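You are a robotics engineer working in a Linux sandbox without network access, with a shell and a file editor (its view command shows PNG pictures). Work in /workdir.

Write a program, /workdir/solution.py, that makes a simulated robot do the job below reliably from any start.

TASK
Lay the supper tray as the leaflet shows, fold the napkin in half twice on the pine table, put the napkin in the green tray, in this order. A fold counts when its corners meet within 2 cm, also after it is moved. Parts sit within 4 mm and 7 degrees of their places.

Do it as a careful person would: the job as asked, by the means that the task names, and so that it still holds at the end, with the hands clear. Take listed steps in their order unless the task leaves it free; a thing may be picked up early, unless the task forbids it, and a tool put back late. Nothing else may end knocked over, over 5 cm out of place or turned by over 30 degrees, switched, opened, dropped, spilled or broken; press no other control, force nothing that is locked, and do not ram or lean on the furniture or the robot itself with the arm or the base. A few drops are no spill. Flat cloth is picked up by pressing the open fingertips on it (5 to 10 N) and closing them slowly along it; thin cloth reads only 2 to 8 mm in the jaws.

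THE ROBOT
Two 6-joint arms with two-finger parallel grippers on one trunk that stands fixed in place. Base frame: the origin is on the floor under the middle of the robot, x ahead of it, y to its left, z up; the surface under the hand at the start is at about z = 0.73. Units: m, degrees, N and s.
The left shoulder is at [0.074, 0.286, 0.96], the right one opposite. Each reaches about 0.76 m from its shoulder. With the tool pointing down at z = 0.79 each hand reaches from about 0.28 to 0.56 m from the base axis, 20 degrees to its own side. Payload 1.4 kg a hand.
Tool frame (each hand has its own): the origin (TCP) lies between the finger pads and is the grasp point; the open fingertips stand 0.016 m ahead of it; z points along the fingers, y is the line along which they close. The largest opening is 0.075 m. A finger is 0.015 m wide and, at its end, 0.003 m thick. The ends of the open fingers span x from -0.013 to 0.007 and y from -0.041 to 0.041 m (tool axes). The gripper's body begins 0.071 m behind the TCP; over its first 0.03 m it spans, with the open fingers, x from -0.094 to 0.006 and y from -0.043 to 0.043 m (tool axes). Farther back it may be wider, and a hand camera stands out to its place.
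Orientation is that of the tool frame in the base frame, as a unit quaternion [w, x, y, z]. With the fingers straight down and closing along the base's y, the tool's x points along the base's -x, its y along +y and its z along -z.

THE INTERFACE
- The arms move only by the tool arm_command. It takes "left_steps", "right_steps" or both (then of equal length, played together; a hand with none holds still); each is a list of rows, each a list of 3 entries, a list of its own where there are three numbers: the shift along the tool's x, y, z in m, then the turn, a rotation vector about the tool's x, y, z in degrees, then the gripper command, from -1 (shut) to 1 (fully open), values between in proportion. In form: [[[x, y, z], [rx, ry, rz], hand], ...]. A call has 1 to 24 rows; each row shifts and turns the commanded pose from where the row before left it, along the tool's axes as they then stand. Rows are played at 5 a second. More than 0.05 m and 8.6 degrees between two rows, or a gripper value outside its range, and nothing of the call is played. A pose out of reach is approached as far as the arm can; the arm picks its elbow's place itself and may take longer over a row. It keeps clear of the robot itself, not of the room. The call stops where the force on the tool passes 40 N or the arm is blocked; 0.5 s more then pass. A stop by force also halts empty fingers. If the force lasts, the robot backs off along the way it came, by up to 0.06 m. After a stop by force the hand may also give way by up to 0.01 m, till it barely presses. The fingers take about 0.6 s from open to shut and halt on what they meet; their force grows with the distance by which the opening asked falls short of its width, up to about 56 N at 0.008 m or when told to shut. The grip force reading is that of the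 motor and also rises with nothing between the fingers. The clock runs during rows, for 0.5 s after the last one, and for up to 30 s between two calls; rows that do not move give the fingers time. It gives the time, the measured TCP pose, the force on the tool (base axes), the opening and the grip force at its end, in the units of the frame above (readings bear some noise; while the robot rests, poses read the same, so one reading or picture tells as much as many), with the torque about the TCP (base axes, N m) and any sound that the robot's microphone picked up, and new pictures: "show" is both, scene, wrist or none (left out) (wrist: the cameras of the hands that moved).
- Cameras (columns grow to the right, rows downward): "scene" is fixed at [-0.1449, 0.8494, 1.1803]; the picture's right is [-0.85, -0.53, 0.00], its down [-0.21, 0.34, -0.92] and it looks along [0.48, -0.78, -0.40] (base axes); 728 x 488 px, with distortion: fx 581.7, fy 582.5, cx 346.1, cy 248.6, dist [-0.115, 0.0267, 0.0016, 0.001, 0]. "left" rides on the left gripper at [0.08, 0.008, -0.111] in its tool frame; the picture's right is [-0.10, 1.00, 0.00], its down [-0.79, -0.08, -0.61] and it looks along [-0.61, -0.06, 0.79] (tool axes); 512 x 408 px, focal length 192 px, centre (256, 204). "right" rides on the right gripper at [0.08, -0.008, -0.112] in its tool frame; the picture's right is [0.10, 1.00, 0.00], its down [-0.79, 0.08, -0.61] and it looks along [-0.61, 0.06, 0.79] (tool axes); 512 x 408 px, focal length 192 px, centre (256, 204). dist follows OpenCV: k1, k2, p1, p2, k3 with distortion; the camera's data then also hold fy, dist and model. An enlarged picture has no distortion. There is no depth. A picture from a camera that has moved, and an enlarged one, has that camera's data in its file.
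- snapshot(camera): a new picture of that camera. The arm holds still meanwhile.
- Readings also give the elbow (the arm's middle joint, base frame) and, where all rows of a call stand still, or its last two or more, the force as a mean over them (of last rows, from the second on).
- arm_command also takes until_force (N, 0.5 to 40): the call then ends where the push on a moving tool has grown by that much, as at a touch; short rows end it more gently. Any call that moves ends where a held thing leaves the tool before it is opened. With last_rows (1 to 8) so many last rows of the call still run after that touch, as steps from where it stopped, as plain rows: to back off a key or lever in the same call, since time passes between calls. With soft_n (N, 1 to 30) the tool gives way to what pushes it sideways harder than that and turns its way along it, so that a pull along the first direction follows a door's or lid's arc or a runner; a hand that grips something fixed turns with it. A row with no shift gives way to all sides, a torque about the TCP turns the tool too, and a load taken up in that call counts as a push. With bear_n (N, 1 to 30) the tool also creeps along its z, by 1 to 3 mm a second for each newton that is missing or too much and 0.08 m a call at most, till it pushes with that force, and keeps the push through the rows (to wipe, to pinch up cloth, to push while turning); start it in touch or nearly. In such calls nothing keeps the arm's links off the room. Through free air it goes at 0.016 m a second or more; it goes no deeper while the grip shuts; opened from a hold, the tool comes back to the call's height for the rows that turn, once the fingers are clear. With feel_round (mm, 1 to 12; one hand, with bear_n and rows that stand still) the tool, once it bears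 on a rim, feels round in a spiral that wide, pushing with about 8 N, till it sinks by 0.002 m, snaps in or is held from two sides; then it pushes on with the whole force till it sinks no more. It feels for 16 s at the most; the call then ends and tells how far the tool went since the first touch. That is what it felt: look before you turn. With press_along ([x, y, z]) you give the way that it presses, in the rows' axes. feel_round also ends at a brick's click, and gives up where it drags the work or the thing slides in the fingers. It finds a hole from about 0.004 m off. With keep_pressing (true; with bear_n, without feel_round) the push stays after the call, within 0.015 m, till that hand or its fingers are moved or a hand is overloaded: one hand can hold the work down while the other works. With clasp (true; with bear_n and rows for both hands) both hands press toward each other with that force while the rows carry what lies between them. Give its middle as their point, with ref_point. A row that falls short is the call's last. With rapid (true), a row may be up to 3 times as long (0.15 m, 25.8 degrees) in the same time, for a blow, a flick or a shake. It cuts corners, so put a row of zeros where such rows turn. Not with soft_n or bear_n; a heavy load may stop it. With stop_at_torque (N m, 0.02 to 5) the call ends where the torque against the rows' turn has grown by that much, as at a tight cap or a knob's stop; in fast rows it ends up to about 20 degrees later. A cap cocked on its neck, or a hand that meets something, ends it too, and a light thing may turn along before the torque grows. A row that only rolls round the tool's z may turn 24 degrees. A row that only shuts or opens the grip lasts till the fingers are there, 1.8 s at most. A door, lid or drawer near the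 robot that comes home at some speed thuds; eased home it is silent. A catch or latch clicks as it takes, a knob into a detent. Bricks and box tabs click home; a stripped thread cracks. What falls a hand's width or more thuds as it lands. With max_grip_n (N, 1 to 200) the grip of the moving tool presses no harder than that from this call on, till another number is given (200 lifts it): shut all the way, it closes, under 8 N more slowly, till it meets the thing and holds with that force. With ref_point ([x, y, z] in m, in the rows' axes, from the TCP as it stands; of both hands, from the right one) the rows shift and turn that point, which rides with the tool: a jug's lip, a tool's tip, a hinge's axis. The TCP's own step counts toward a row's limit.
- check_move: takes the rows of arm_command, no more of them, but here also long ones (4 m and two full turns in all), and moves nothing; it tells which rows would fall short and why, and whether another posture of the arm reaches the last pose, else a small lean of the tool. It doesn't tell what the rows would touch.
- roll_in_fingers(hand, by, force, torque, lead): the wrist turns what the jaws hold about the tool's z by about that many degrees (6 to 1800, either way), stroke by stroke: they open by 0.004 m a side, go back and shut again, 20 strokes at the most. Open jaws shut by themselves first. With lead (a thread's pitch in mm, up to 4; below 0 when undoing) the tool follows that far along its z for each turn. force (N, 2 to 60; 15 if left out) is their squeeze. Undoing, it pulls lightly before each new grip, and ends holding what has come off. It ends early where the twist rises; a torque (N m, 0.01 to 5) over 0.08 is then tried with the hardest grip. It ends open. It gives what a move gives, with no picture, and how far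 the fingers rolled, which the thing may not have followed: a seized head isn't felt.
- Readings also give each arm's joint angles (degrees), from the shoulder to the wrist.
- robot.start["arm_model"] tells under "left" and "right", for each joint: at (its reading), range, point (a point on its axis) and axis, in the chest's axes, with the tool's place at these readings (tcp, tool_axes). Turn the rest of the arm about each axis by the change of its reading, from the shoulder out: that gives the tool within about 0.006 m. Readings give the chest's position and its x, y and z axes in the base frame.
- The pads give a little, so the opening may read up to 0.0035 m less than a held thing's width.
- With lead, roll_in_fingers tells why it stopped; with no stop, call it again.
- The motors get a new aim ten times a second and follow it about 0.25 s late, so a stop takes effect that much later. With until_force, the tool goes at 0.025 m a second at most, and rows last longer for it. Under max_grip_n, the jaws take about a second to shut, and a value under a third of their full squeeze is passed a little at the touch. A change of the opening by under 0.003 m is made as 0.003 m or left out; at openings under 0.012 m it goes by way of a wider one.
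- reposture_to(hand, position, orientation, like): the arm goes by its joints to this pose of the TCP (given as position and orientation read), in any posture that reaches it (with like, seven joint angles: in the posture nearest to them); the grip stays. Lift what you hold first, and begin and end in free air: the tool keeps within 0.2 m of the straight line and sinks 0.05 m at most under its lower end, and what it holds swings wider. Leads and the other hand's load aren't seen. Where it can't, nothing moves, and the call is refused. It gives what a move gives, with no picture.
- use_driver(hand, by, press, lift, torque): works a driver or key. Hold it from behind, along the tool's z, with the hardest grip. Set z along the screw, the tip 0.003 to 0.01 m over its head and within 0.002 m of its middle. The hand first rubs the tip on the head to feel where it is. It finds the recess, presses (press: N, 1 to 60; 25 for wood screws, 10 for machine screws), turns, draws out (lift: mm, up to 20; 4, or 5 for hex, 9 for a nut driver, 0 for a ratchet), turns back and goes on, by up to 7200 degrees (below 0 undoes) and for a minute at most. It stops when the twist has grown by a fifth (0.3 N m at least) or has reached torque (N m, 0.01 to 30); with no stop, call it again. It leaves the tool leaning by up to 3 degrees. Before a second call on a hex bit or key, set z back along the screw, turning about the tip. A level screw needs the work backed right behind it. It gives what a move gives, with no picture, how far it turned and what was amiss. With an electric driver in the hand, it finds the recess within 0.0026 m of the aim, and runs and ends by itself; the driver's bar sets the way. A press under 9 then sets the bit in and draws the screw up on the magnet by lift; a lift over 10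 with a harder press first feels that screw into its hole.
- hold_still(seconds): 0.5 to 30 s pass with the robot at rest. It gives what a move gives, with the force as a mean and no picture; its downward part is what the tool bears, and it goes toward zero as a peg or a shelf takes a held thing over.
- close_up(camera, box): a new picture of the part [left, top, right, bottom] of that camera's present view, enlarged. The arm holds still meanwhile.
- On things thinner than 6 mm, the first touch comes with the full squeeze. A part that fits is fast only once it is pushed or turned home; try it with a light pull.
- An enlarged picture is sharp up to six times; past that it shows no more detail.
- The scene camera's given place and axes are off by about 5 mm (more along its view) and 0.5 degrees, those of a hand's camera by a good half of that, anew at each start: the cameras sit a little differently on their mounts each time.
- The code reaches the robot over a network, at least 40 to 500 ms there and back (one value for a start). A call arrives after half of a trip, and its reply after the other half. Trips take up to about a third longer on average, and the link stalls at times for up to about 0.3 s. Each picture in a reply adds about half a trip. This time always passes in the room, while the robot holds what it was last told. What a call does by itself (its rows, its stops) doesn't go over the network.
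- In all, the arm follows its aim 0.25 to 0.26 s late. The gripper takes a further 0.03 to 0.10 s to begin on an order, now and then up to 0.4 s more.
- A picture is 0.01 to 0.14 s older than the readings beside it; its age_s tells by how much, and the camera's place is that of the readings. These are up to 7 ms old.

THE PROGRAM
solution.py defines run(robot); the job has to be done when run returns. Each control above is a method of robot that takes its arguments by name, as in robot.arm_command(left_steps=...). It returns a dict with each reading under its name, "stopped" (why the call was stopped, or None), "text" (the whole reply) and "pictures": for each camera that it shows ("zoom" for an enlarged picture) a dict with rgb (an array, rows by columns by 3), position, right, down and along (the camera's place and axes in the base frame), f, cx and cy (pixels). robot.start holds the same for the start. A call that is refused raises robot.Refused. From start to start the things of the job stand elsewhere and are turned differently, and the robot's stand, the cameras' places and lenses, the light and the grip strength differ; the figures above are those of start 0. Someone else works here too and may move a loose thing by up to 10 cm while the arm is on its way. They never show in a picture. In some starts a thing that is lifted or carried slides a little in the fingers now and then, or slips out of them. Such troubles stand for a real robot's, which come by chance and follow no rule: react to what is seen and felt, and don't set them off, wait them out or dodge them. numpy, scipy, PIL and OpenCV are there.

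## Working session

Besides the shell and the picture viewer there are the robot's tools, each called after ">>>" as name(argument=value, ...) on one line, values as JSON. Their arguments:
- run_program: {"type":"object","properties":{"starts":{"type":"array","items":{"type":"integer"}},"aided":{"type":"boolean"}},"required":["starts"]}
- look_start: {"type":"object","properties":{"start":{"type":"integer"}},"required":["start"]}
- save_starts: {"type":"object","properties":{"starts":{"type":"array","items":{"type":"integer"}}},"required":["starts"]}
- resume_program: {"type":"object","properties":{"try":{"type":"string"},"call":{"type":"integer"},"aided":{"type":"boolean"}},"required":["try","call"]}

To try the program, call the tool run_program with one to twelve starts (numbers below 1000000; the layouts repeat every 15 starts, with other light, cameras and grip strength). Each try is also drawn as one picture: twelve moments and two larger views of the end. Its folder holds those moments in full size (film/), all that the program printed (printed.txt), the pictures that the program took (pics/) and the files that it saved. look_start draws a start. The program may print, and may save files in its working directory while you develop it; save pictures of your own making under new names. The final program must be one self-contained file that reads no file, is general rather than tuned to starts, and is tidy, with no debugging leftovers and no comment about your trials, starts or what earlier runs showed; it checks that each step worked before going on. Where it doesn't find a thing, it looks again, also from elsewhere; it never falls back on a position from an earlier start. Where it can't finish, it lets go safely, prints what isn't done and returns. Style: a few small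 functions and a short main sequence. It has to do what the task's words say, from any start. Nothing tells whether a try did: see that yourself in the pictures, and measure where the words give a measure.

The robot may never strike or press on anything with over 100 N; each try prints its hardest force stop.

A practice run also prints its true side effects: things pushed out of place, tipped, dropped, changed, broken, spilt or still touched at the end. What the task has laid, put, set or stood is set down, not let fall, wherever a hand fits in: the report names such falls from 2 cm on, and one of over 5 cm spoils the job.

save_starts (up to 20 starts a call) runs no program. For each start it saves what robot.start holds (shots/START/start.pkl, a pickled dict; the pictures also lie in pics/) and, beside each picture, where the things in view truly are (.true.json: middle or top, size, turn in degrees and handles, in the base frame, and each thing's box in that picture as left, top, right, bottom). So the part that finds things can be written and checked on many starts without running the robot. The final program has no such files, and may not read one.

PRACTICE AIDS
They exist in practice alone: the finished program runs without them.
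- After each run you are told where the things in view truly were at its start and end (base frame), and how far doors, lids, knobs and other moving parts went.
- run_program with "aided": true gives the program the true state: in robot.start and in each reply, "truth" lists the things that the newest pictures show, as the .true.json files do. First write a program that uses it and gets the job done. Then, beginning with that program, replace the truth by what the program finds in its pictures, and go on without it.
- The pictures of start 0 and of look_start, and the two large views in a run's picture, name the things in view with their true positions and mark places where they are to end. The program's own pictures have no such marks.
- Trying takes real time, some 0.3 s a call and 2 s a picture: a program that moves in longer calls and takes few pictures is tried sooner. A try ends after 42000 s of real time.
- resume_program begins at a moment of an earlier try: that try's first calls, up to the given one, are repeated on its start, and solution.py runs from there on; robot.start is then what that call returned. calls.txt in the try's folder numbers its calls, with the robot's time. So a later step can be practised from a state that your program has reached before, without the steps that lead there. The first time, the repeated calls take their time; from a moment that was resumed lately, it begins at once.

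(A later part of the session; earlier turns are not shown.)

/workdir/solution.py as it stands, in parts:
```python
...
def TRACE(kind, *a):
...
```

>>> run_program(starts=[400,655,670,654,459,422,662,348,406,402,389,649], aided=true)

```text
start 400: the program ran to its end; ended at 165 s after 120 calls; force stops 0; side effects: none; picture: runs/123_start400/film.png
truly, at the start (base frame, m): rice bowl middle [0.601, -0.277, 0.757], turned 127.0 degrees; relish dish middle [0.547, -0.458, 0.743], turned 118.0 degrees; tea cup middle [0.65, -0.457, 0.759], turned 7.0 degrees; long chopstick middle [0.338, -0.084, 0.747], turned 94.0 degrees; long chopstick middle [0.376, -0.081, 0.747], turned 94.0 degrees; napkin middle [0.521, -0.045, 0.735], its own corners [[0.669, -0.227, 0.731], [0.698, 0.095, 0.731], [0.385, 0.123, 0.751], [0.356, -0.188, 0.741]], 100% lying open; pine table top [0.648, -0.11, 0.73], turned 90.0 degrees; basket top [0.413, 0.197, 0.735], turned -92.0 degrees; chopstick stand middle [0.357, -0.082, 0.736], turned -86.0 degrees; supper tray middle [0.383, -0.385, 0.742], turned -90.0 degrees; green tray middle [0.413, 0.197, 0.745], turned -92.0 degrees
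truly, at the end (base frame, m): rice bowl middle [0.406, -0.308, 0.762], turned 128.0 degrees; relish dish middle [0.413, -0.401, 0.748], turned 103.0 degrees; tea cup middle [0.413, -0.478, 0.764], turned -8.0 degrees; long chopstick middle [0.338, -0.084, 0.747], turned 94.0 degrees; long chopstick middle [0.376, -0.081, 0.747], turned 94.0 degrees; napkin middle [0.557, -0.083, 0.73], its own corners [[0.721, -0.251, 0.731], [0.722, 0.071, 0.731], [0.401, 0.078, 0.731], [0.399, -0.241, 0.731]], 100% lying open; pine table top [0.648, -0.11, 0.73], turned 90.0 degrees; basket top [0.413, 0.197, 0.735], turned -92.0 degrees; chopstick stand middle [0.357, -0.082, 0.736], turned -86.0 degrees; green tray middle [0.413, 0.197, 0.745], turned -92.0 degrees; supper tray middle [0.383, -0.385, 0.742], turned -90.0 degrees

start 655: the program ran to its end; ended at 163 s after 136 calls; force stops 0; side effects: none; picture: runs/123_start655/film.png
truly, at the start (base frame, m): rice bowl middle [0.601, -0.277, 0.757], turned 127.0 degrees; relish dish middle [0.547, -0.458, 0.743], turned 118.0 degrees; tea cup middle [0.65, -0.457, 0.759], turned 7.0 degrees; long chopstick middle [0.338, -0.084, 0.747], turned 94.0 degrees; long chopstick middle [0.376, -0.081, 0.747], turned 94.0 degrees; napkin middle [0.521, -0.045, 0.735], its own corners [[0.669, -0.227, 0.731], [0.698, 0.095, 0.731], [0.385, 0.123, 0.751], [0.356, -0.188, 0.741]], 100% lying open; pine table top [0.648, -0.11, 0.73], turned 90.0 degrees; basket top [0.413, 0.197, 0.735], turned -92.0 degrees; chopstick stand middle [0.357, -0.082, 0.736], turned -86.0 degrees; green tray middle [0.413, 0.197, 0.745], turned -92.0 degrees; supper tray middle [0.383, -0.385, 0.742], turned -90.0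 degrees
truly, at the end (base frame, m): rice bowl middle [0.405, -0.308, 0.762], turned 130.0 degrees; relish dish middle [0.413, -0.402, 0.748], turned 104.0 degrees; tea cup middle [0.414, -0.48, 0.764], turned 7.0 degrees; long chopstick middle [0.338, -0.084, 0.747], turned 94.0 degrees; long chopstick middle [0.376, -0.081, 0.747], turned 94.0 degrees; napkin middle [0.557, -0.083, 0.73], its own corners [[0.72, -0.253, 0.731], [0.724, 0.07, 0.731], [0.403, 0.079, 0.731], [0.398, -0.24, 0.731]], 100% lying open; pine table top [0.648, -0.11, 0.73], turned 90.0 degrees; basket top [0.413, 0.197, 0.735], turned -92.0 degrees; chopstick stand middle [0.357, -0.082, 0.736], turned -86.0 degrees; green tray middle [0.413, 0.197, 0.745], turned -92.0 degrees; supper tray middle [0.383, -0.385, 0.742], turned -90.0 degrees

start 670: the program ran to its end; ended at 211 s after 136 calls; force stops 0; side effects: none; picture: runs/123_start670/film.png
truly, at the start (base frame, m): rice bowl middle [0.601, -0.277, 0.757], turned 127.0 degrees; relish dish middle [0.547, -0.458, 0.743], turned 118.0 degrees; tea cup middle [0.65, -0.457, 0.759], turned 7.0 degrees; long chopstick middle [0.338, -0.084, 0.747], turned 94.0 degrees; long chopstick middle [0.376, -0.081, 0.747], turned 94.0 degrees; napkin middle [0.521, -0.045, 0.735], its own corners [[0.669, -0.227, 0.731], [0.698, 0.095, 0.731], [0.385, 0.123, 0.751], [0.356, -0.188, 0.741]], 100% lying open; pine table top [0.648, -0.11, 0.73], turned 90.0 degrees; basket top [0.413, 0.197, 0.735], turned -92.0 degrees; supper tray middle [0.383, -0.385, 0.742], turned -90.0 degrees; chopstick stand middle [0.357, -0.082, 0.736], turned -86.0 degrees; green tray middle [0.413, 0.197, 0.745], turned -92.0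 degrees
truly, at the end (base frame, m): rice bowl middle [0.404, -0.308, 0.762], turned 130.0 degrees; relish dish middle [0.414, -0.402, 0.748], turned -122.0 degrees; tea cup middle [0.412, -0.479, 0.764], turned 7.0 degrees; long chopstick middle [0.338, -0.084, 0.747], turned 94.0 degrees; long chopstick middle [0.376, -0.081, 0.747], turned 94.0 degrees; napkin middle [0.557, -0.081, 0.73], its own corners [[0.72, -0.252, 0.731], [0.725, 0.071, 0.731], [0.404, 0.082, 0.731], [0.398, -0.238, 0.731]], 100% lying open; pine table top [0.648, -0.11, 0.73], turned 90.0 degrees; basket top [0.413, 0.197, 0.735], turned -92.0 degrees; chopstick stand middle [0.357, -0.082, 0.736], turned -86.0 degrees; green tray middle [0.413, 0.197, 0.745], turned -92.0 degrees; supper tray middle [0.383, -0.385, 0.742], turned -90.0 degrees

start 654: the program ran to its end; ended at 140 s after 116 calls; force stops 0; side effects: none; picture: runs/123_start654/film.png
truly, at the start (base frame, m): rice bowl middle [0.616, -0.17, 0.757], turned 131.0 degrees; relish dish middle [0.693, -0.307, 0.743], turned 80.0 degrees; tea cup middle [0.561, -0.358, 0.759], turned -165.0 degrees; long chopstick middle [0.319, 0.01, 0.747], turned 93.0 degrees; long chopstick middle [0.357, 0.012, 0.747], turned 93.0 degrees; napkin middle [0.54, 0.046, 0.732], its own corners [[0.688, -0.137, 0.731], [0.719, 0.184, 0.731], [0.404, 0.191, 0.768], [0.368, -0.093, 0.734]], 100% lying open; pine table top [0.648, -0.01, 0.73], turned 90.0 degrees; basket top [0.452, 0.296, 0.735], turned -90.0 degrees; chopstick stand middle [0.338, 0.011, 0.736], turned -87.0 degrees; supper tray middle [0.383, -0.285, 0.742], turned -90.0 degrees; green tray middle [0.452, 0.296, 0.745], turned -90.0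 degrees
truly, at the end (base frame, m): rice bowl middle [0.406, -0.207, 0.762], turned 133.0 degrees; relish dish middle [0.412, -0.304, 0.748], turned 171.0 degrees; tea cup middle [0.413, -0.379, 0.764], turned -165.0 degrees; long chopstick middle [0.319, 0.01, 0.747], turned 93.0 degrees; long chopstick middle [0.357, 0.012, 0.747], turned 93.0 degrees; napkin middle [0.549, 0.016, 0.73], its own corners [[0.714, -0.153, 0.731], [0.715, 0.169, 0.731], [0.395, 0.177, 0.731], [0.391, -0.142, 0.731]], 100% lying open; pine table top [0.648, -0.01, 0.73], turned 90.0 degrees; basket top [0.452, 0.296, 0.735], turned -90.0 degrees; chopstick stand middle [0.338, 0.011, 0.736], turned -87.0 degrees; supper tray middle [0.383, -0.285, 0.742], turned -90.0 degrees; green tray middle [0.452, 0.296, 0.745], turned -90.0 degrees

start 459: the program ran to its end; ended at 144 s after 115 calls; force stops 0; side effects: none; picture: runs/123_start459/film.png
truly, at the start (base frame, m): rice bowl middle [0.616, -0.17, 0.757], turned 131.0 degrees; relish dish middle [0.693, -0.307, 0.743], turned 80.0 degrees; tea cup middle [0.561, -0.358, 0.759], turned -165.0 degrees; long chopstick middle [0.319, 0.01, 0.747], turned 93.0 degrees; long chopstick middle [0.357, 0.012, 0.747], turned 93.0 degrees; napkin middle [0.54, 0.046, 0.732], its own corners [[0.688, -0.137, 0.731], [0.719, 0.184, 0.731], [0.404, 0.191, 0.768], [0.368, -0.093, 0.734]], 100% lying open; pine table top [0.648, -0.01, 0.73], turned 90.0 degrees; basket top [0.452, 0.296, 0.735], turned -90.0 degrees; supper tray middle [0.383, -0.285, 0.742], turned -90.0 degrees; chopstick stand middle [0.338, 0.011, 0.736], turned -87.0 degrees; green tray middle [0.452, 0.296, 0.745], turned -90.0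 degrees
truly, at the end (base frame, m): rice bowl middle [0.405, -0.207, 0.762], turned 133.0 degrees; relish dish middle [0.413, -0.302, 0.748], turned 174.0 degrees; tea cup middle [0.412, -0.38, 0.764], turned -164.0 degrees; long chopstick middle [0.319, 0.01, 0.747], turned 93.0 degrees; long chopstick middle [0.357, 0.012, 0.747], turned 93.0 degrees; napkin middle [0.55, 0.016, 0.73], its own corners [[0.715, -0.152, 0.731], [0.716, 0.17, 0.731], [0.395, 0.178, 0.731], [0.392, -0.142, 0.731]], 100% lying open; pine table top [0.648, -0.01, 0.73], turned 90.0 degrees; basket top [0.452, 0.296, 0.735], turned -90.0 degrees; chopstick stand middle [0.338, 0.011, 0.736], turned -87.0 degrees; supper tray middle [0.383, -0.285, 0.742], turned -90.0 degrees; green tray middle [0.452, 0.296, 0.745], turned -90.0 degrees

start 422: the program ran to its end; ended at 141 s after 120 calls; force stops 0; side effects: none; picture: runs/123_start422/film.png
truly, at the start (base frame, m): rice bowl middle [0.527, -0.211, 0.757], turned 98.0 degrees; relish dish middle [0.48, -0.416, 0.743], turned 88.0 degrees; tea cup middle [0.563, -0.382, 0.759], turned 96.0 degrees; long chopstick middle [0.27, -0.046, 0.747], turned 100.0 degrees; long chopstick middle [0.308, -0.04, 0.747], turned 100.0 degrees; napkin middle [0.457, 0.002, 0.736], its own corners [[0.628, -0.159, 0.731], [0.611, 0.164, 0.732], [0.297, 0.149, 0.75], [0.314, -0.163, 0.755]], 98% lying open; pine table top [0.598, -0.06, 0.73], turned 90.0 degrees; basket top [0.368, 0.228, 0.735], turned -87.0 degrees; chopstick stand middle [0.289, -0.043, 0.736], turned -80.0 degrees; supper tray middle [0.333, -0.335, 0.742], turned -90.0 degrees; green tray middle [0.368, 0.228, 0.745], turned -87.0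 degrees
truly, at the end (base frame, m): rice bowl middle [0.355, -0.256, 0.762], turned 100.0 degrees; relish dish middle [0.363, -0.351, 0.748], turned 89.0 degrees; tea cup middle [0.364, -0.43, 0.764], turned 96.0 degrees; long chopstick middle [0.27, -0.046, 0.747], turned 100.0 degrees; long chopstick middle [0.308, -0.04, 0.747], turned 100.0 degrees; napkin middle [0.478, -0.026, 0.731], its own corners [[0.658, -0.173, 0.731], [0.624, 0.147, 0.731], [0.306, 0.113, 0.731], [0.338, -0.197, 0.735]], 100% lying open; pine table top [0.598, -0.06, 0.73], turned 90.0 degrees; basket top [0.368, 0.228, 0.735], turned -87.0 degrees; green tray middle [0.368, 0.228, 0.745], turned -87.0 degrees; supper tray middle [0.333, -0.335, 0.742], turned -90.0 degrees; chopstick stand middle [0.289, -0.043, 0.736], turned -80.0 degrees

start 662: the program ran to its end; ended at 164 s after 120 calls; force stops 0; side effects: none; picture: runs/123_start662/film.png
truly, at the start (base frame, m): rice bowl middle [0.527, -0.211, 0.757], turned 98.0 degrees; relish dish middle [0.48, -0.416, 0.743], turned 88.0 degrees; tea cup middle [0.563, -0.382, 0.759], turned 96.0 degrees; long chopstick middle [0.27, -0.046, 0.747], turned 100.0 degrees; long chopstick middle [0.308, -0.04, 0.747], turned 100.0 degrees; napkin middle [0.457, 0.002, 0.736], its own corners [[0.628, -0.159, 0.731], [0.611, 0.164, 0.732], [0.297, 0.149, 0.75], [0.314, -0.163, 0.755]], 98% lying open; pine table top [0.598, -0.06, 0.73], turned 90.0 degrees; basket top [0.368, 0.228, 0.735], turned -87.0 degrees; supper tray middle [0.333, -0.335, 0.742], turned -90.0 degrees; chopstick stand middle [0.289, -0.043, 0.736], turned -80.0 degrees; green tray middle [0.368, 0.228, 0.745], turned -87.0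 degrees
truly, at the end (base frame, m): rice bowl middle [0.356, -0.257, 0.762], turned 98.0 degrees; relish dish middle [0.364, -0.353, 0.748], turned 88.0 degrees; tea cup middle [0.364, -0.431, 0.764], turned 96.0 degrees; long chopstick middle [0.27, -0.046, 0.747], turned 100.0 degrees; long chopstick middle [0.307, -0.04, 0.747], turned 99.0 degrees; napkin middle [0.478, -0.025, 0.731], its own corners [[0.659, -0.167, 0.731], [0.625, 0.147, 0.731], [0.308, 0.114, 0.731], [0.339, -0.197, 0.734]], 99% lying open; pine table top [0.598, -0.06, 0.73], turned 90.0 degrees; basket top [0.368, 0.228, 0.735], turned -87.0 degrees; green tray middle [0.368, 0.228, 0.745], turned -87.0 degrees; chopstick stand middle [0.289, -0.043, 0.736], turned -80.0 degrees; supper tray middle [0.333, -0.335, 0.742], turned -90.0 degrees

start 348: the program ran to its end; ended at 138 s after 114 calls; force stops 0; side effects: none; picture: runs/123_start348/film.png
truly, at the start (base frame, m): rice bowl middle [0.502, -0.192, 0.757], turned 67.0 degrees; relish dish middle [0.44, -0.312, 0.743], turned 60.0 degrees; tea cup middle [0.56, -0.415, 0.759], turned -74.0 degrees; long chopstick middle [0.233, 0.084, 0.747], turned 101.0 degrees; long chopstick middle [0.271, 0.092, 0.747], turned 101.0 degrees; napkin middle [0.417, 0.042, 0.732], its own corners [[0.544, -0.157, 0.731], [0.61, 0.159, 0.731], [0.3, 0.223, 0.751], [0.233, -0.076, 0.731]], 100% lying open; pine table top [0.548, -0.01, 0.73], turned 90.0 degrees; basket top [0.363, 0.327, 0.735], turned -92.0 degrees; chopstick stand middle [0.252, 0.088, 0.736], turned -79.0 degrees; supper tray middle [0.283, -0.285, 0.742], turned -90.0 degrees; green tray middle [0.363, 0.327, 0.745], turned -92.0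 degrees; supper tray leaflet middle [0.8, -0.145, 0.863], turned -81.0 degrees
truly, at the end (base frame, m): rice bowl middle [0.306, -0.207, 0.762], turned 68.0 degrees; relish dish middle [0.313, -0.302, 0.748], turned 61.0 degrees; tea cup middle [0.315, -0.379, 0.764], turned -73.0 degrees; long chopstick middle [0.233, 0.084, 0.747], turned 101.0 degrees; long chopstick middle [0.271, 0.092, 0.747], turned 101.0 degrees; napkin middle [0.462, 0.04, 0.731], its own corners [[0.626, -0.128, 0.731], [0.63, 0.189, 0.731], [0.309, 0.203, 0.731], [0.308, -0.119, 0.731]], 100% lying open; pine table top [0.548, -0.01, 0.73], turned 90.0 degrees; basket top [0.363, 0.327, 0.735], turned -92.0 degrees; chopstick stand middle [0.252, 0.088, 0.736], turned -79.0 degrees; supper tray middle [0.283, -0.285, 0.742], turned -90.0 degrees; green tray middle [0.363, 0.327, 0.745], turned -92.0 degrees

start 406: the program ran to its end; ended at 175 s after 124 calls; force stops 0; side effects: none; picture: runs/123_start406/film.png
truly, at the start (base frame, m): rice bowl middle [0.477, -0.196, 0.757], turned 130.0 degrees; relish dish middle [0.606, -0.365, 0.743], turned -120.0 degrees; tea cup middle [0.466, -0.363, 0.759], turned 29.0 degrees; long chopstick middle [0.221, 0.05, 0.747], turned 74.0 degrees; long chopstick middle [0.257, 0.04, 0.747], turned 74.0 degrees; napkin middle [0.42, 0.042, 0.734], its own corners [[0.575, -0.134, 0.731], [0.593, 0.187, 0.731], [0.283, 0.211, 0.759], [0.253, -0.107, 0.731]], 100% lying open; pine table top [0.548, -0.01, 0.73], turned 90.0 degrees; basket top [0.294, 0.297, 0.735], turned -102.0 degrees; chopstick stand middle [0.239, 0.045, 0.736], turned -106.0 degrees; supper tray middle [0.283, -0.285, 0.742], turned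 -90.0 degrees; green tray middle [0.294, 0.297, 0.745], turned -102.0 degrees
truly, at the end (base frame, m): rice bowl middle [0.306, -0.207, 0.762], turned 131.0 degrees; relish dish middle [0.312, -0.303, 0.748], turned -166.0 degrees; tea cup middle [0.315, -0.38, 0.764], turned 29.0 degrees; long chopstick middle [0.221, 0.05, 0.747], turned 74.0 degrees; long chopstick middle [0.257, 0.04, 0.747], turned 74.0 degrees; napkin middle [0.517, 0.003, 0.73], its own corners [[0.697, -0.148, 0.731], [0.667, 0.172, 0.731], [0.347, 0.147, 0.731], [0.375, -0.17, 0.731]], 100% lying open; pine table top [0.548, -0.01, 0.73], turned 90.0 degrees; basket top [0.294, 0.297, 0.735], turned -102.0 degrees; chopstick stand middle [0.239, 0.045, 0.736], turned -106.0 degrees; green tray middle [0.294, 0.297, 0.745], turned -102.0 degrees; supper tray middle [0.283, -0.285, 0.742], turned -90.0 degrees

start 402: the program ran to its end; ended at 156 s after 120 calls; force stops 0; side effects: none; picture: runs/123_start402/film.png
truly, at the start (base frame, m): rice bowl middle [0.494, -0.279, 0.757], turned 98.0 degrees; relish dish middle [0.625, -0.34, 0.743], turned -23.0 degrees; tea cup middle [0.429, -0.463, 0.759], turned -127.0 degrees; long chopstick middle [0.204, -0.093, 0.747], turned 101.0 degrees; long chopstick middle [0.241, -0.086, 0.747], turned 101.0 degrees; napkin middle [0.46, -0.045, 0.733], its own corners [[0.608, -0.227, 0.731], [0.638, 0.094, 0.731], [0.33, 0.125, 0.761], [0.288, -0.188, 0.731]], 100% lying open; pine table top [0.548, -0.11, 0.73], turned 90.0 degrees; basket top [0.413, 0.203, 0.735], turned -70.0 degrees; supper tray middle [0.283, -0.385, 0.742], turned -90.0 degrees; chopstick stand middle [0.222, -0.09, 0.736],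 turned -79.0 degrees; green tray middle [0.413, 0.203, 0.745], turned -70.0 degrees
truly, at the end (base frame, m): rice bowl middle [0.306, -0.307, 0.762], turned 97.0 degrees; relish dish middle [0.312, -0.404, 0.748], turned -83.0 degrees; tea cup middle [0.314, -0.478, 0.764], turned -128.0 degrees; long chopstick middle [0.204, -0.093, 0.747], turned 101.0 degrees; long chopstick middle [0.241, -0.086, 0.747], turned 101.0 degrees; napkin middle [0.529, -0.101, 0.73], its own corners [[0.7, -0.265, 0.731], [0.69, 0.057, 0.731], [0.369, 0.056, 0.731], [0.377, -0.266, 0.731]], 100% lying open; pine table top [0.548, -0.11, 0.73], turned 90.0 degrees; basket top [0.413, 0.203, 0.735], turned -70.0 degrees; chopstick stand middle [0.222, -0.09, 0.736], turned -79.0 degrees; supper tray middle [0.283, -0.385, 0.742], turned -90.0 degrees; green tray middle [0.413, 0.203, 0.745], turned -70.0 degrees

start 389: the program ran to its end; ended at 150 s after 121 calls; force stops 0; side effects: none; picture: runs/123_start389/film.png
truly, at the start (base frame, m): rice bowl middle [0.632, -0.486, 0.757], turned 58.0 degrees; relish dish middle [0.623, -0.267, 0.743], turned 57.0 degrees; tea cup middle [0.487, -0.494, 0.759], turned -146.0 degrees; long chopstick middle [0.266, -0.039, 0.747], turned 115.0 degrees; long chopstick middle [0.301, -0.023, 0.747], turned 115.0 degrees; napkin middle [0.518, -0.054, 0.731], its own corners [[0.684, -0.222, 0.731], [0.684, 0.1, 0.731], [0.365, 0.099, 0.753], [0.362, -0.216, 0.731]], 100% lying open; pine table top [0.598, -0.11, 0.73], turned 90.0 degrees; basket top [0.373, 0.207, 0.735], turned -82.0 degrees; chopstick stand middle [0.284, -0.031, 0.736], turned -65.0 degrees; supper tray middle [0.333, -0.385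, 0.742], turned -90.0 degrees; green tray middle [0.373, 0.207, 0.745], turned -82.0 degrees
truly, at the end (base frame, m): rice bowl middle [0.355, -0.308, 0.762], turned 57.0 degrees; relish dish middle [0.362, -0.402, 0.748], turned -17.0 degrees; tea cup middle [0.362, -0.48, 0.764], turned -161.0 degrees; long chopstick middle [0.266, -0.039, 0.747], turned 115.0 degrees; long chopstick middle [0.301, -0.023, 0.747], turned 115.0 degrees; napkin middle [0.532, -0.075, 0.73], its own corners [[0.698, -0.243, 0.731], [0.696, 0.079, 0.731], [0.376, 0.086, 0.731], [0.375, -0.237, 0.731]], 100% lying open; pine table top [0.598, -0.11, 0.73], turned 90.0 degrees; basket top [0.373, 0.207, 0.735], turned -82.0 degrees; chopstick stand middle [0.284, -0.031, 0.736], turned -65.0 degrees; green tray middle [0.373, 0.207, 0.745], turned -82.0 degrees; supper tray middle [0.333, -0.385, 0.742], turned -90.0 degrees

start 649: the program ran to its end; ended at 286 s after 178 calls; force stops 0; side effects: none; picture: runs/123_start649/film.png
truly, at the start (base frame, m): rice bowl middle [0.593, -0.245, 0.757], turned -170.0 degrees; relish dish middle [0.555, -0.375, 0.743], turned 107.0 degrees; tea cup middle [0.656, -0.368, 0.759], turned 129.0 degrees; long chopstick middle [0.318, -0.061, 0.747], turned 112.0 degrees; long chopstick middle [0.354, -0.047, 0.747], turned 112.0 degrees; napkin middle [0.572, -0.002, 0.731], its own corners [[0.726, -0.18, 0.731], [0.748, 0.142, 0.731], [0.426, 0.169, 0.735], [0.405, -0.153, 0.731]], 100% lying open; pine table top [0.648, -0.06, 0.73], turned 90.0 degrees; basket top [0.424, 0.273, 0.735], turned -80.0 degrees; chopstick stand middle [0.336, -0.054, 0.736], turned -68.0 degrees; supper tray middle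 [0.383, -0.335, 0.742], turned -90.0 degrees; green tray middle [0.424, 0.273, 0.745], turned -80.0 degrees
truly, at the end (base frame, m): rice bowl middle [0.405, -0.256, 0.762], turned -167.0 degrees; relish dish middle [0.415, -0.353, 0.748], turned 107.0 degrees; tea cup middle [0.413, -0.429, 0.764], turned 118.0 degrees; long chopstick middle [0.318, -0.061, 0.747], turned 112.0 degrees; long chopstick middle [0.354, -0.047, 0.747], turned 112.0 degrees; napkin middle [0.563, 0.009, 0.732], its own corners [[0.735, -0.151, 0.731], [0.715, 0.172, 0.731], [0.404, 0.144, 0.743], [0.415, -0.151, 0.731]], 97% lying open; pine table top [0.648, -0.06, 0.73], turned 90.0 degrees; basket top [0.426, 0.28, 0.735], turned -79.0 degrees; chopstick stand middle [0.336, -0.054, 0.736], turned -68.0 degrees; supper tray middle [0.383, -0.335, 0.742], turned -90.0 degrees; green tray middle [0.426, 0.28, 0.745], turned -79.0 degrees
```

```bash
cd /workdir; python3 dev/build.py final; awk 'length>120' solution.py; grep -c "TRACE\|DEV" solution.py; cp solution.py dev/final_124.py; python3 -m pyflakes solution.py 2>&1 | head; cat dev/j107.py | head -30
```

```text
1909 lines
0
python3.13: No module named pyflakes
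import numpy as np, itertools
R={476:((283,-285),(306,-207),(312,-302),(311,-379),(222,-286),(232,-285),[[363,253,737],[363,255,738],[363,265,739],[356,258,736]]),
477:((283,-385),(305,-307),(313,-403),(313,-479),(222,-386),(232,-385),[[511,149,736],[511,151,737],[505,164,739],[503,157,736]]),
478:((283,-285),(306,-207),(312,-303),(312,-379),(223,-285),(232,-284),[[437,266,736],[429,237,736],[415,250,743],[434,282,736]]),
479:((333,-385),(355,-306),(364,-403),(363,-479),(272,-386),(281,-385),[[450,147,736],[451,150,737],[446,156,739],[442,153,736]]),
480:((333,-285),(356,-206),(363,-302),(363,-380),(271,-285),(282,-285),[[569,256,737],[573,262,737],[572,268,738],[564,261,736]]),
481:((283,-285),(306,-207),(312,-302),(313,-379),(222,-284),(233,-284),[[357,208,736],[362,207,738],[365,219,738],[355,215,736]]),
482:((333,-335),(356,-258),(363,-352),(363,-431),(273,-336),(282,-336),[[452,176,736],[449,177,738],[442,186,739],[447,185,736]]),
483:((283,-285),(306,-207),(313,-303),(314,-378),(221,-286),(232,-285),[[455,255,737],[450,258,738],[444,264,739],[449,262,736]]),
484:((383,-335),(405,-258),(412,-353),(414,-430),(320,-336),(332,-336),[[511,206,736],[515,210,738],[514,224,740],[505,216,736]]),
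485:((383,-285),(406,-207),(414,-303),(411,-379),(323,-284),(332,-285),[[493,253,736],[492,254,737],[488,264,739],[486,261,736]]),
486:((333,-335),(356,-257),(364,-352),(365,-429),(271,-336),(282,-337),[[495,165,736],[501,168,737],[505,179,739],[496,178,736]]),
487:((383,-285),(406,-206),(413,-302),(413,-379),(322,-286),(332,-286),[[565,238,737],[557,239,738],[552,246,739],[555,242,736]])}
P=np.array([(22,77.5),(30,-18),(30,-94),(-61.5,0),(-50.5,0)])
for k,(t,*p,c) in R.items():
    print(k,'parts',np.linalg.norm(np.array(p)-t-P,axis=1).round(1),'corners',round(max(np.linalg.norm(np.subtract(a,b)) for a,b in itertools.combinations(c,2)),1))
```

>>> run_program(starts=[675,676,677,678,679,680,681,682,683,684,685,686])

```text
start 675: the program ran to its end; ended at 363 s after 286 calls; force stops 0; side effects: none; picture: runs/124_start675/film.png
truly, at the start (base frame, m): rice bowl middle [0.555, -0.229, 0.757], turned 175.0 degrees; relish dish middle [0.62, -0.396, 0.743], turned 120.0 degrees; tea cup middle [0.498, -0.352, 0.759], turned 41.0 degrees; long chopstick middle [0.271, 0.068, 0.747], turned 75.0 degrees; long chopstick middle [0.308, 0.058, 0.747], turned 75.0 degrees; napkin middle [0.53, 0.02, 0.73], its own corners [[0.693, -0.151, 0.731], [0.698, 0.172, 0.731], [0.376, 0.184, 0.731], [0.37, -0.138, 0.731]], 100% lying open; pine table top [0.598, -0.01, 0.73], turned 90.0 degrees; basket top [0.486, 0.309, 0.735], turned -77.0 degrees; chopstick stand middle [0.29, 0.063, 0.736], turned -105.0 degrees; supper tray middle [0.333, -0.285, 0.742], turned -90.0 degrees; green tray middle [0.486, 0.309, 0.745], turned -77.0 degrees
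truly, at the end (base frame, m): rice bowl middle [0.356, -0.207, 0.762], turned 177.0 degrees; relish dish middle [0.363, -0.303, 0.748], turned -166.0 degrees; tea cup middle [0.362, -0.377, 0.764], turned 41.0 degrees; long chopstick middle [0.273, -0.285, 0.752], turned 89.0 degrees; long chopstick middle [0.285, -0.284, 0.753], turned 90.0 degrees; napkin middle [0.48, 0.311, 0.738], its own corners [[0.579, 0.257, 0.737], [0.58, 0.262, 0.737], [0.573, 0.269, 0.738], [0.572, 0.266, 0.736]], 28% lying open; pine table top [0.598, -0.01, 0.73], turned 90.0 degrees; basket top [0.486, 0.309, 0.735], turned -77.0 degrees; chopstick stand middle [0.29, 0.063, 0.736], turned -105.0 degrees; supper tray middle [0.333, -0.285, 0.742], turned -90.0 degrees; green tray middle [0.486, 0.309, 0.745], turned -77.0 degrees

start 676: the program ran to its end; ended at 450 s after 292 calls; force stops 0; side effects: none; picture: runs/124_start676/film.png
truly, at the start (base frame, m): rice bowl middle [0.477, -0.196, 0.757], turned 130.0 degrees; relish dish middle [0.606, -0.365, 0.743], turned -120.0 degrees; tea cup middle [0.466, -0.363, 0.759], turned 29.0 degrees; long chopstick middle [0.221, 0.05, 0.747], turned 74.0 degrees; long chopstick middle [0.257, 0.04, 0.747], turned 74.0 degrees; napkin middle [0.42, 0.042, 0.734], its own corners [[0.575, -0.134, 0.731], [0.593, 0.187, 0.731], [0.283, 0.211, 0.759], [0.253, -0.107, 0.731]], 100% lying open; pine table top [0.548, -0.01, 0.73], turned 90.0 degrees; basket top [0.294, 0.297, 0.735], turned -102.0 degrees; chopstick stand middle [0.239, 0.045, 0.736], turned -106.0 degrees; supper tray middle [0.283, -0.285, 0.742], turned -90.0 degrees; green tray middle [0.294, 0.297, 0.745], turned -102.0 degrees
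truly, at the end (base frame, m): rice bowl middle [0.306, -0.207, 0.762], turned 130.0 degrees; relish dish middle [0.313, -0.301, 0.748], turned -165.0 degrees; tea cup middle [0.314, -0.378, 0.764], turned 29.0 degrees; long chopstick middle [0.221, -0.284, 0.753], turned 90.0 degrees; long chopstick middle [0.234, -0.285, 0.753], turned 90.0 degrees; napkin middle [0.287, 0.306, 0.739], its own corners [[0.353, 0.216, 0.736], [0.353, 0.217, 0.738], [0.348, 0.224, 0.739], [0.352, 0.225, 0.736]], 26% lying open; pine table top [0.548, -0.01, 0.73], turned 90.0 degrees; basket top [0.294, 0.297, 0.735], turned -102.0 degrees; chopstick stand middle [0.239, 0.045, 0.736], turned -106.0 degrees; green tray middle [0.294, 0.297, 0.745], turned -102.0 degrees; supper tray middle [0.283, -0.285, 0.742], turned -90.0 degrees

start 677: the program ran to its end; ended at 52 s after 29 calls; force stops 0; side effects: none; picture: runs/124_start677/film.png
truly, at the start (base frame, m): rice bowl middle [0.527, -0.211, 0.757], turned 98.0 degrees; relish dish middle [0.48, -0.416, 0.743], turned 88.0 degrees; tea cup middle [0.563, -0.382, 0.759], turned 96.0 degrees; long chopstick middle [0.27, -0.046, 0.747], turned 100.0 degrees; long chopstick middle [0.308, -0.04, 0.747], turned 100.0 degrees; napkin middle [0.457, 0.002, 0.736], its own corners [[0.628, -0.159, 0.731], [0.611, 0.164, 0.732], [0.297, 0.149, 0.75], [0.314, -0.163, 0.755]], 98% lying open; pine table top [0.598, -0.06, 0.73], turned 90.0 degrees; basket top [0.368, 0.228, 0.735], turned -87.0 degrees; supper tray middle [0.333, -0.335, 0.742], turned -90.0 degrees; chopstick stand middle [0.289, -0.043, 0.736], turned -80.0 degrees; green tray middle [0.368, 0.228, 0.745], turned -87.0 degrees
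truly, at the end (base frame, m): rice bowl middle [0.527, -0.211, 0.757], turned 98.0 degrees; relish dish middle [0.48, -0.416, 0.743], turned 88.0 degrees; tea cup middle [0.563, -0.382, 0.759], turned 96.0 degrees; long chopstick middle [0.27, -0.046, 0.747], turned 100.0 degrees; long chopstick middle [0.308, -0.04, 0.747], turned 100.0 degrees; napkin middle [0.457, 0.002, 0.736], its own corners [[0.628, -0.159, 0.731], [0.611, 0.164, 0.732], [0.297, 0.149, 0.75], [0.314, -0.163, 0.755]], 98% lying open; pine table top [0.598, -0.06, 0.73], turned 90.0 degrees; basket top [0.368, 0.228, 0.735], turned -87.0 degrees; supper tray middle [0.333, -0.335, 0.742], turned -90.0 degrees; green tray middle [0.368, 0.228, 0.745], turned -87.0 degrees; chopstick stand middle [0.289, -0.043, 0.736], turned -80.0 degrees
Not done: laying the tray, the first fold, the second fold, putting the napkin in the green tray (the rice bowl was not found)

start 678: the program ran to its end; ended at 532 s after 306 calls; force stops 0; side effects: none; picture: runs/124_start678/film.png
truly, at the start (base frame, m): rice bowl middle [0.502, -0.192, 0.757], turned 67.0 degrees; relish dish middle [0.44, -0.312, 0.743], turned 60.0 degrees; tea cup middle [0.56, -0.415, 0.759], turned -74.0 degrees; long chopstick middle [0.233, 0.084, 0.747], turned 101.0 degrees; long chopstick middle [0.271, 0.092, 0.747], turned 101.0 degrees; napkin middle [0.417, 0.042, 0.732], its own corners [[0.544, -0.157, 0.731], [0.61, 0.159, 0.731], [0.3, 0.223, 0.751], [0.233, -0.076, 0.731]], 100% lying open; pine table top [0.548, -0.01, 0.73], turned 90.0 degrees; basket top [0.363, 0.327, 0.735], turned -92.0 degrees; supper tray middle [0.283, -0.285, 0.742], turned -90.0 degrees; chopstick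 stand middle [0.252, 0.088, 0.736], turned -79.0 degrees; green tray middle [0.363, 0.327, 0.745], turned -92.0 degrees
truly, at the end (base frame, m): rice bowl middle [0.306, -0.208, 0.762], turned 69.0 degrees; relish dish middle [0.313, -0.302, 0.748], turned 60.0 degrees; tea cup middle [0.312, -0.379, 0.764], turned -74.0 degrees; long chopstick middle [0.223, -0.285, 0.753], turned 90.0 degrees; long chopstick middle [0.231, -0.285, 0.753], turned 90.0 degrees; napkin middle [0.36, 0.346, 0.739], its own corners [[0.441, 0.267, 0.736], [0.439, 0.269, 0.738], [0.434, 0.275, 0.739], [0.435, 0.275, 0.736]], 26% lying open; pine table top [0.548, -0.01, 0.73], turned 90.0 degrees; basket top [0.363, 0.327, 0.735], turned -92.0 degrees; chopstick stand middle [0.252, 0.088, 0.736], turned -79.0 degrees; supper tray middle [0.283, -0.285, 0.742], turned -90.0 degrees; green tray middle [0.363, 0.327, 0.745], turned -92.0 degrees

start 679: the program ran to its end; ended at 500 s after 358 calls; force stops 0; side effects: none; picture: runs/124_start679/film.png
truly, at the start (base frame, m): rice bowl middle [0.593, -0.245, 0.757], turned -170.0 degrees; relish dish middle [0.555, -0.375, 0.743], turned 107.0 degrees; tea cup middle [0.656, -0.368, 0.759], turned 129.0 degrees; long chopstick middle [0.318, -0.061, 0.747], turned 112.0 degrees; long chopstick middle [0.354, -0.047, 0.747], turned 112.0 degrees; napkin middle [0.572, -0.002, 0.731], its own corners [[0.726, -0.18, 0.731], [0.748, 0.142, 0.731], [0.426, 0.169, 0.735], [0.405, -0.153, 0.731]], 100% lying open; pine table top [0.648, -0.06, 0.73], turned 90.0 degrees; basket top [0.424, 0.273, 0.735], turned -80.0 degrees; chopstick stand middle [0.336, -0.054, 0.736], turned -68.0 degrees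; supper tray middle [0.383, -0.335, 0.742], turned -90.0 degrees; green tray middle [0.424, 0.273, 0.745], turned -80.0 degrees
truly, at the end (base frame, m): rice bowl middle [0.406, -0.257, 0.762], turned -164.0 degrees; relish dish middle [0.413, -0.353, 0.748], turned 107.0 degrees; tea cup middle [0.412, -0.429, 0.764], turned 115.0 degrees; long chopstick middle [0.321, -0.337, 0.753], turned 89.0 degrees; long chopstick middle [0.332, -0.336, 0.753], turned 90.0 degrees; napkin middle [0.414, 0.272, 0.739], its own corners [[0.504, 0.208, 0.736], [0.506, 0.212, 0.737], [0.51, 0.225, 0.739], [0.495, 0.213, 0.736]], 28% lying open; pine table top [0.648, -0.06, 0.73], turned 90.0 degrees; basket top [0.426, 0.267, 0.735], turned -79.0 degrees; chopstick stand middle [0.336, -0.054, 0.736], turned -68.0 degrees; green tray middle [0.426, 0.267, 0.745], turned -79.0 degrees; supper tray middle [0.383, -0.335, 0.742], turned -90.0 degrees
Trying the first fold again: the napkin is rucked

start 680: the program ran to its end; ended at 408 s after 327 calls; force stops 0; side effects: none; picture: runs/124_start680/film.png
truly, at the start (base frame, m): rice bowl middle [0.551, -0.182, 0.757], turned -3.0 degrees; relish dish middle [0.693, -0.255, 0.743], turned -23.0 degrees; tea cup middle [0.689, -0.398, 0.759], turned 164.0 degrees; long chopstick middle [0.317, 0.026, 0.747], turned 75.0 degrees; long chopstick middle [0.354, 0.016, 0.747], turned 75.0 degrees; napkin middle [0.565, 0.021, 0.73], its own corners [[0.734, -0.143, 0.731], [0.727, 0.179, 0.731], [0.404, 0.177, 0.731], [0.412, -0.144, 0.731]], 100% lying open; pine table top [0.648, -0.01, 0.73], turned 90.0 degrees; basket top [0.406, 0.296, 0.735], turned -75.0 degrees; chopstick stand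 middle [0.335, 0.021, 0.736], turned -105.0 degrees; supper tray middle [0.383, -0.285, 0.742], turned -90.0 degrees; green tray middle [0.406, 0.296, 0.745], turned -75.0 degrees
truly, at the end (base frame, m): rice bowl middle [0.405, -0.207, 0.762], turned 1.0 degrees; relish dish middle [0.412, -0.301, 0.748], turned 37.0 degrees; tea cup middle [0.414, -0.38, 0.764], turned 149.0 degrees; long chopstick middle [0.331, -0.285, 0.753], turned 90.0 degrees; long chopstick middle [0.321, -0.286, 0.753], turned 90.0 degrees; napkin middle [0.4, 0.308, 0.739], its own corners [[0.493, 0.252, 0.736], [0.502, 0.265, 0.737], [0.503, 0.275, 0.738], [0.491, 0.262, 0.736]], 28% lying open; pine table top [0.648, -0.01, 0.73], turned 90.0 degrees; basket top [0.406, 0.296, 0.735], turned -75.0 degrees; chopstick stand middle [0.335, 0.021, 0.736], turned -105.0 degrees; green tray middle [0.406, 0.296, 0.745], turned -75.0 degrees; supper tray middle [0.383, -0.285, 0.742], turned -90.0 degrees

start 681: the program ran to its end; ended at 385 s after 296 calls; force stops 0; side effects: none; picture: runs/124_start681/film.png
truly, at the start (base frame, m): rice bowl middle [0.517, -0.218, 0.757], turned -164.0 degrees; relish dish middle [0.717, -0.376, 0.743], turned 162.0 degrees; tea cup middle [0.495, -0.363, 0.759], turned 15.0 degrees; long chopstick middle [0.286, -0.032, 0.747], turned 96.0 degrees; long chopstick middle [0.324, -0.028, 0.747], turned 96.0 degrees; napkin middle [0.481, -0.026, 0.74], its own corners [[0.608, -0.142, 0.731], [0.602, 0.091, 0.731], [0.378, 0.108, 0.731], [0.386, -0.133, 0.731]], 55% lying open; pine table top [0.598, -0.06, 0.73], turned 90.0 degrees; basket top [0.439, 0.25, 0.735], turned -102.0 degrees; chopstick stand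 middle [0.305, -0.03, 0.736], turned -84.0 degrees; supper tray middle [0.333, -0.335, 0.742], turned -90.0 degrees; green tray middle [0.439, 0.25, 0.745], turned -102.0 degrees
truly, at the end (base frame, m): rice bowl middle [0.356, -0.257, 0.762], turned -162.0 degrees; relish dish middle [0.362, -0.354, 0.748], turned -153.0 degrees; tea cup middle [0.364, -0.427, 0.764], turned 15.0 degrees; long chopstick middle [0.271, -0.336, 0.753], turned 90.0 degrees; long chopstick middle [0.282, -0.335, 0.753], turned 90.0 degrees; napkin middle [0.437, 0.252, 0.739], its own corners [[0.503, 0.16, 0.736], [0.505, 0.163, 0.737], [0.507, 0.175, 0.739], [0.5, 0.174, 0.736]], 27% lying open; pine table top [0.598, -0.06, 0.73], turned 90.0 degrees; basket top [0.439, 0.25, 0.735], turned -102.0 degrees; chopstick stand middle [0.305, -0.03, 0.736], turned -84.0 degrees; supper tray middle [0.333, -0.335, 0.742], turned -90.0 degrees; green tray middle [0.439, 0.25, 0.745], turned -102.0 degrees

start 682: the program ran to its end; ended at 438 s after 326 calls; force stops 0; side effects: none; picture: runs/124_start682/film.png
truly, at the start (base frame, m): rice bowl middle [0.62, -0.2, 0.757], turned -170.0 degrees; relish dish middle [0.544, -0.357, 0.743], turned 109.0 degrees; tea cup middle [0.695, -0.385, 0.759], turned 22.0 degrees; long chopstick middle [0.29, 0.008, 0.747], turned 87.0 degrees; long chopstick middle [0.328, 0.005, 0.747], turned 87.0 degrees; napkin middle [0.507, 0.036, 0.731], its own corners [[0.673, -0.132, 0.731], [0.672, 0.191, 0.731], [0.351, 0.195, 0.735], [0.35, -0.124, 0.731]], 100% lying open; pine table top [0.648, -0.01, 0.73], turned 90.0 degrees; basket top [0.482, 0.301, 0.735], turned -89.0 degrees; chopstick stand middle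 [0.309, 0.006, 0.736], turned -93.0 degrees; supper tray middle [0.383, -0.285, 0.742], turned -90.0 degrees; green tray middle [0.482, 0.301, 0.745], turned -89.0 degrees
truly, at the end (base frame, m): rice bowl middle [0.406, -0.207, 0.762], turned -169.0 degrees; relish dish middle [0.415, -0.303, 0.748], turned 110.0 degrees; tea cup middle [0.415, -0.38, 0.764], turned 20.0 degrees; long chopstick middle [0.32, -0.285, 0.753], turned 90.0 degrees; long chopstick middle [0.332, -0.286, 0.753], turned 90.0 degrees; napkin middle [0.472, 0.297, 0.738], its own corners [[0.557, 0.221, 0.736], [0.556, 0.226, 0.737], [0.552, 0.238, 0.739], [0.556, 0.233, 0.736]], 27% lying open; pine table top [0.648, -0.01, 0.73], turned 90.0 degrees; basket top [0.482, 0.301, 0.735], turned -89.0 degrees; chopstick stand middle [0.309, 0.006, 0.736], turned -93.0 degrees; supper tray middle [0.383, -0.285, 0.742], turned -90.0 degrees; green tray middle [0.482, 0.301, 0.745], turned -89.0 degrees
Trying the tea cup again: the tea cup is no longer there

start 683: the program ran to its end; ended at 426 s after 283 calls; force stops 0; side effects: none; picture: runs/124_start683/film.png
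truly, at the start (base frame, m): rice bowl middle [0.533, -0.195, 0.757], turned -135.0 degrees; relish dish middle [0.445, -0.322, 0.743], turned 145.0 degrees; tea cup middle [0.55, -0.338, 0.759], turned -26.0 degrees; long chopstick middle [0.235, 0.055, 0.747], turned 88.0 degrees; long chopstick middle [0.273, 0.053, 0.747], turned 88.0 degrees; napkin middle [0.487, 0.024, 0.731], its own corners [[0.653, -0.145, 0.731], [0.654, 0.178, 0.731], [0.331, 0.186, 0.731], [0.33, -0.137, 0.731]], 100% lying open; pine table top [0.548, -0.01, 0.73], turned 90.0 degrees; basket top [0.354, 0.319, 0.735], turned -100.0 degrees; chopstick stand middle [0.254, 0.054, 0.736], turned -92.0 degrees; supper tray middle [0.283, -0.285, 0.742], turned -90.0 degrees; green tray middle [0.354, 0.319, 0.745], turned -100.0 degrees
truly, at the end (base frame, m): rice bowl middle [0.305, -0.207, 0.762], turned -133.0 degrees; relish dish middle [0.314, -0.303, 0.748], turned 145.0 degrees; tea cup middle [0.313, -0.379, 0.764], turned -26.0 degrees; long chopstick middle [0.221, -0.285, 0.753], turned 90.0 degrees; long chopstick middle [0.232, -0.284, 0.753], turned 90.0 degrees; napkin middle [0.356, 0.319, 0.738], its own corners [[0.422, 0.228, 0.736], [0.425, 0.231, 0.737], [0.425, 0.24, 0.738], [0.421, 0.238, 0.736]], 27% lying open; pine table top [0.548, -0.01, 0.73], turned 90.0 degrees; basket top [0.354, 0.319, 0.735], turned -100.0 degrees; chopstick stand middle [0.254, 0.054, 0.736], turned -92.0 degrees; green tray middle [0.354, 0.319, 0.745], turned -100.0 degrees; supper tray middle [0.283, -0.285, 0.742], turned -90.0 degrees

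start 684: the program ran to its end; ended at 386 s after 300 calls; force stops 0; side effects: none; picture: runs/124_start684/film.png
truly, at the start (base frame, m): rice bowl middle [0.616, -0.17, 0.757], turned 131.0 degrees; relish dish middle [0.693, -0.307, 0.743], turned 80.0 degrees; tea cup middle [0.561, -0.358, 0.759], turned -165.0 degrees; long chopstick middle [0.319, 0.01, 0.747], turned 93.0 degrees; long chopstick middle [0.357, 0.012, 0.747], turned 93.0 degrees; napkin middle [0.54, 0.046, 0.732], its own corners [[0.688, -0.137, 0.731], [0.719, 0.184, 0.731], [0.404, 0.191, 0.768], [0.368, -0.093, 0.734]], 100% lying open; pine table top [0.648, -0.01, 0.73], turned 90.0 degrees; basket top [0.452, 0.296, 0.735], turned -90.0 degrees; supper tray middle [0.383, -0.285, 0.742], turned -90.0 degrees; chopstick stand middle [0.338, 0.011, 0.736], turned -87.0 degrees; green tray middle [0.452, 0.296, 0.745], turned -90.0 degrees
truly, at the end (base frame, m): rice bowl middle [0.405, -0.208, 0.762], turned 136.0 degrees; relish dish middle [0.413, -0.304, 0.748], turned 173.0 degrees; tea cup middle [0.412, -0.379, 0.764], turned -164.0 degrees; long chopstick middle [0.323, -0.285, 0.753], turned 90.0 degrees; long chopstick middle [0.333, -0.286, 0.753], turned 90.0 degrees; napkin middle [0.443, 0.294, 0.739], its own corners [[0.526, 0.219, 0.736], [0.529, 0.224, 0.737], [0.529, 0.236, 0.738], [0.524, 0.23, 0.736]], 27% lying open; pine table top [0.648, -0.01, 0.73], turned 90.0 degrees; basket top [0.452, 0.296, 0.735], turned -90.0 degrees; chopstick stand middle [0.338, 0.011, 0.736], turned -87.0 degrees; supper tray middle [0.383, -0.285, 0.742], turned -90.0 degrees; green tray middle [0.452, 0.296, 0.745], turned -90.0 degrees

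start 685: the program ran to its end; ended at 381 s after 292 calls; force stops 0; side effects: none; picture: runs/124_start685/film.png
truly, at the start (base frame, m): rice bowl middle [0.601, -0.277, 0.757], turned 127.0 degrees; relish dish middle [0.547, -0.458, 0.743], turned 118.0 degrees; tea cup middle [0.65, -0.457, 0.759], turned 7.0 degrees; long chopstick middle [0.338, -0.084, 0.747], turned 94.0 degrees; long chopstick middle [0.376, -0.081, 0.747], turned 94.0 degrees; napkin middle [0.521, -0.045, 0.735], its own corners [[0.669, -0.227, 0.731], [0.698, 0.095, 0.731], [0.385, 0.123, 0.751], [0.356, -0.188, 0.741]], 100% lying open; pine table top [0.648, -0.11, 0.73], turned 90.0 degrees; basket top [0.413, 0.197, 0.735], turned -92.0 degrees; chopstick stand middle [0.357, -0.082, 0.736], turned -86.0 degrees; supper tray middle [0.383, -0.385, 0.742], turned -90.0 degrees; green tray middle [0.413, 0.197, 0.745], turned -92.0 degrees
truly, at the end (base frame, m): rice bowl middle [0.405, -0.308, 0.762], turned 131.0 degrees; relish dish middle [0.413, -0.401, 0.748], turned 105.0 degrees; tea cup middle [0.412, -0.478, 0.764], turned 7.0 degrees; long chopstick middle [0.323, -0.386, 0.753], turned 90.0 degrees; long chopstick middle [0.332, -0.387, 0.753], turned 89.0 degrees; napkin middle [0.41, 0.198, 0.738], its own corners [[0.482, 0.11, 0.737], [0.483, 0.115, 0.737], [0.48, 0.125, 0.739], [0.481, 0.119, 0.736]], 27% lying open; pine table top [0.648, -0.11, 0.73], turned 90.0 degrees; basket top [0.413, 0.197, 0.735], turned -92.0 degrees; chopstick stand middle [0.357, -0.082, 0.736], turned -86.0 degrees; supper tray middle [0.383, -0.385, 0.742], turned -90.0 degrees; green tray middle [0.413, 0.197, 0.745], turned -92.0 degrees

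start 686: the program ran to its end; ended at 421 s after 337 calls; force stops 0; side effects: none; picture: runs/124_start686/film.png
truly, at the start (base frame, m): rice bowl middle [0.57, -0.18, 0.757], turned -69.0 degrees; relish dish middle [0.514, -0.416, 0.743], turned 4.0 degrees; tea cup middle [0.516, -0.33, 0.759], turned -162.0 degrees; long chopstick middle [0.223, 0.01, 0.747], turned 101.0 degrees; long chopstick middle [0.26, 0.017, 0.747], turned 101.0 degrees; napkin middle [0.452, 0.048, 0.73], its own corners [[0.608, -0.129, 0.731], [0.627, 0.193, 0.731], [0.305, 0.218, 0.731], [0.286, -0.104, 0.731]], 100% lying open; pine table top [0.548, -0.01, 0.73], turned 90.0 degrees; basket top [0.296, 0.334, 0.735], turned -92.0 degrees; chopstick stand middle [0.242, 0.013, 0.736], turned -79.0 degrees; supper tray middle [0.283, -0.285, 0.742], turned -90.0 degrees; green tray middle [0.296, 0.334, 0.745], turned -92.0 degrees
truly, at the end (base frame, m): rice bowl middle [0.306, -0.206, 0.762], turned -69.0 degrees; relish dish middle [0.312, -0.303, 0.748], turned -72.0 degrees; tea cup middle [0.312, -0.378, 0.764], turned -161.0 degrees; long chopstick middle [0.223, -0.284, 0.753], turned 90.0 degrees; long chopstick middle [0.231, -0.285, 0.753], turned 90.0 degrees; napkin middle [0.289, 0.334, 0.738], its own corners [[0.37, 0.254, 0.737], [0.366, 0.255, 0.738], [0.363, 0.263, 0.739], [0.367, 0.262, 0.736]], 27% lying open; pine table top [0.548, -0.01, 0.73], turned 90.0 degrees; basket top [0.296, 0.334, 0.735], turned -92.0 degrees; chopstick stand middle [0.242, 0.013, 0.736], turned -79.0 degrees; green tray middle [0.296, 0.334, 0.745], turned -92.0 degrees; supper tray middle [0.283, -0.285, 0.742], turned -90.0 degrees
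Trying the tea cup again: the tea cup is no longer there
Trying the tea cup again: a move was stopped: stopped in row 3 (right hand): the arm was blocked; the commanded pose is now the measured one
```

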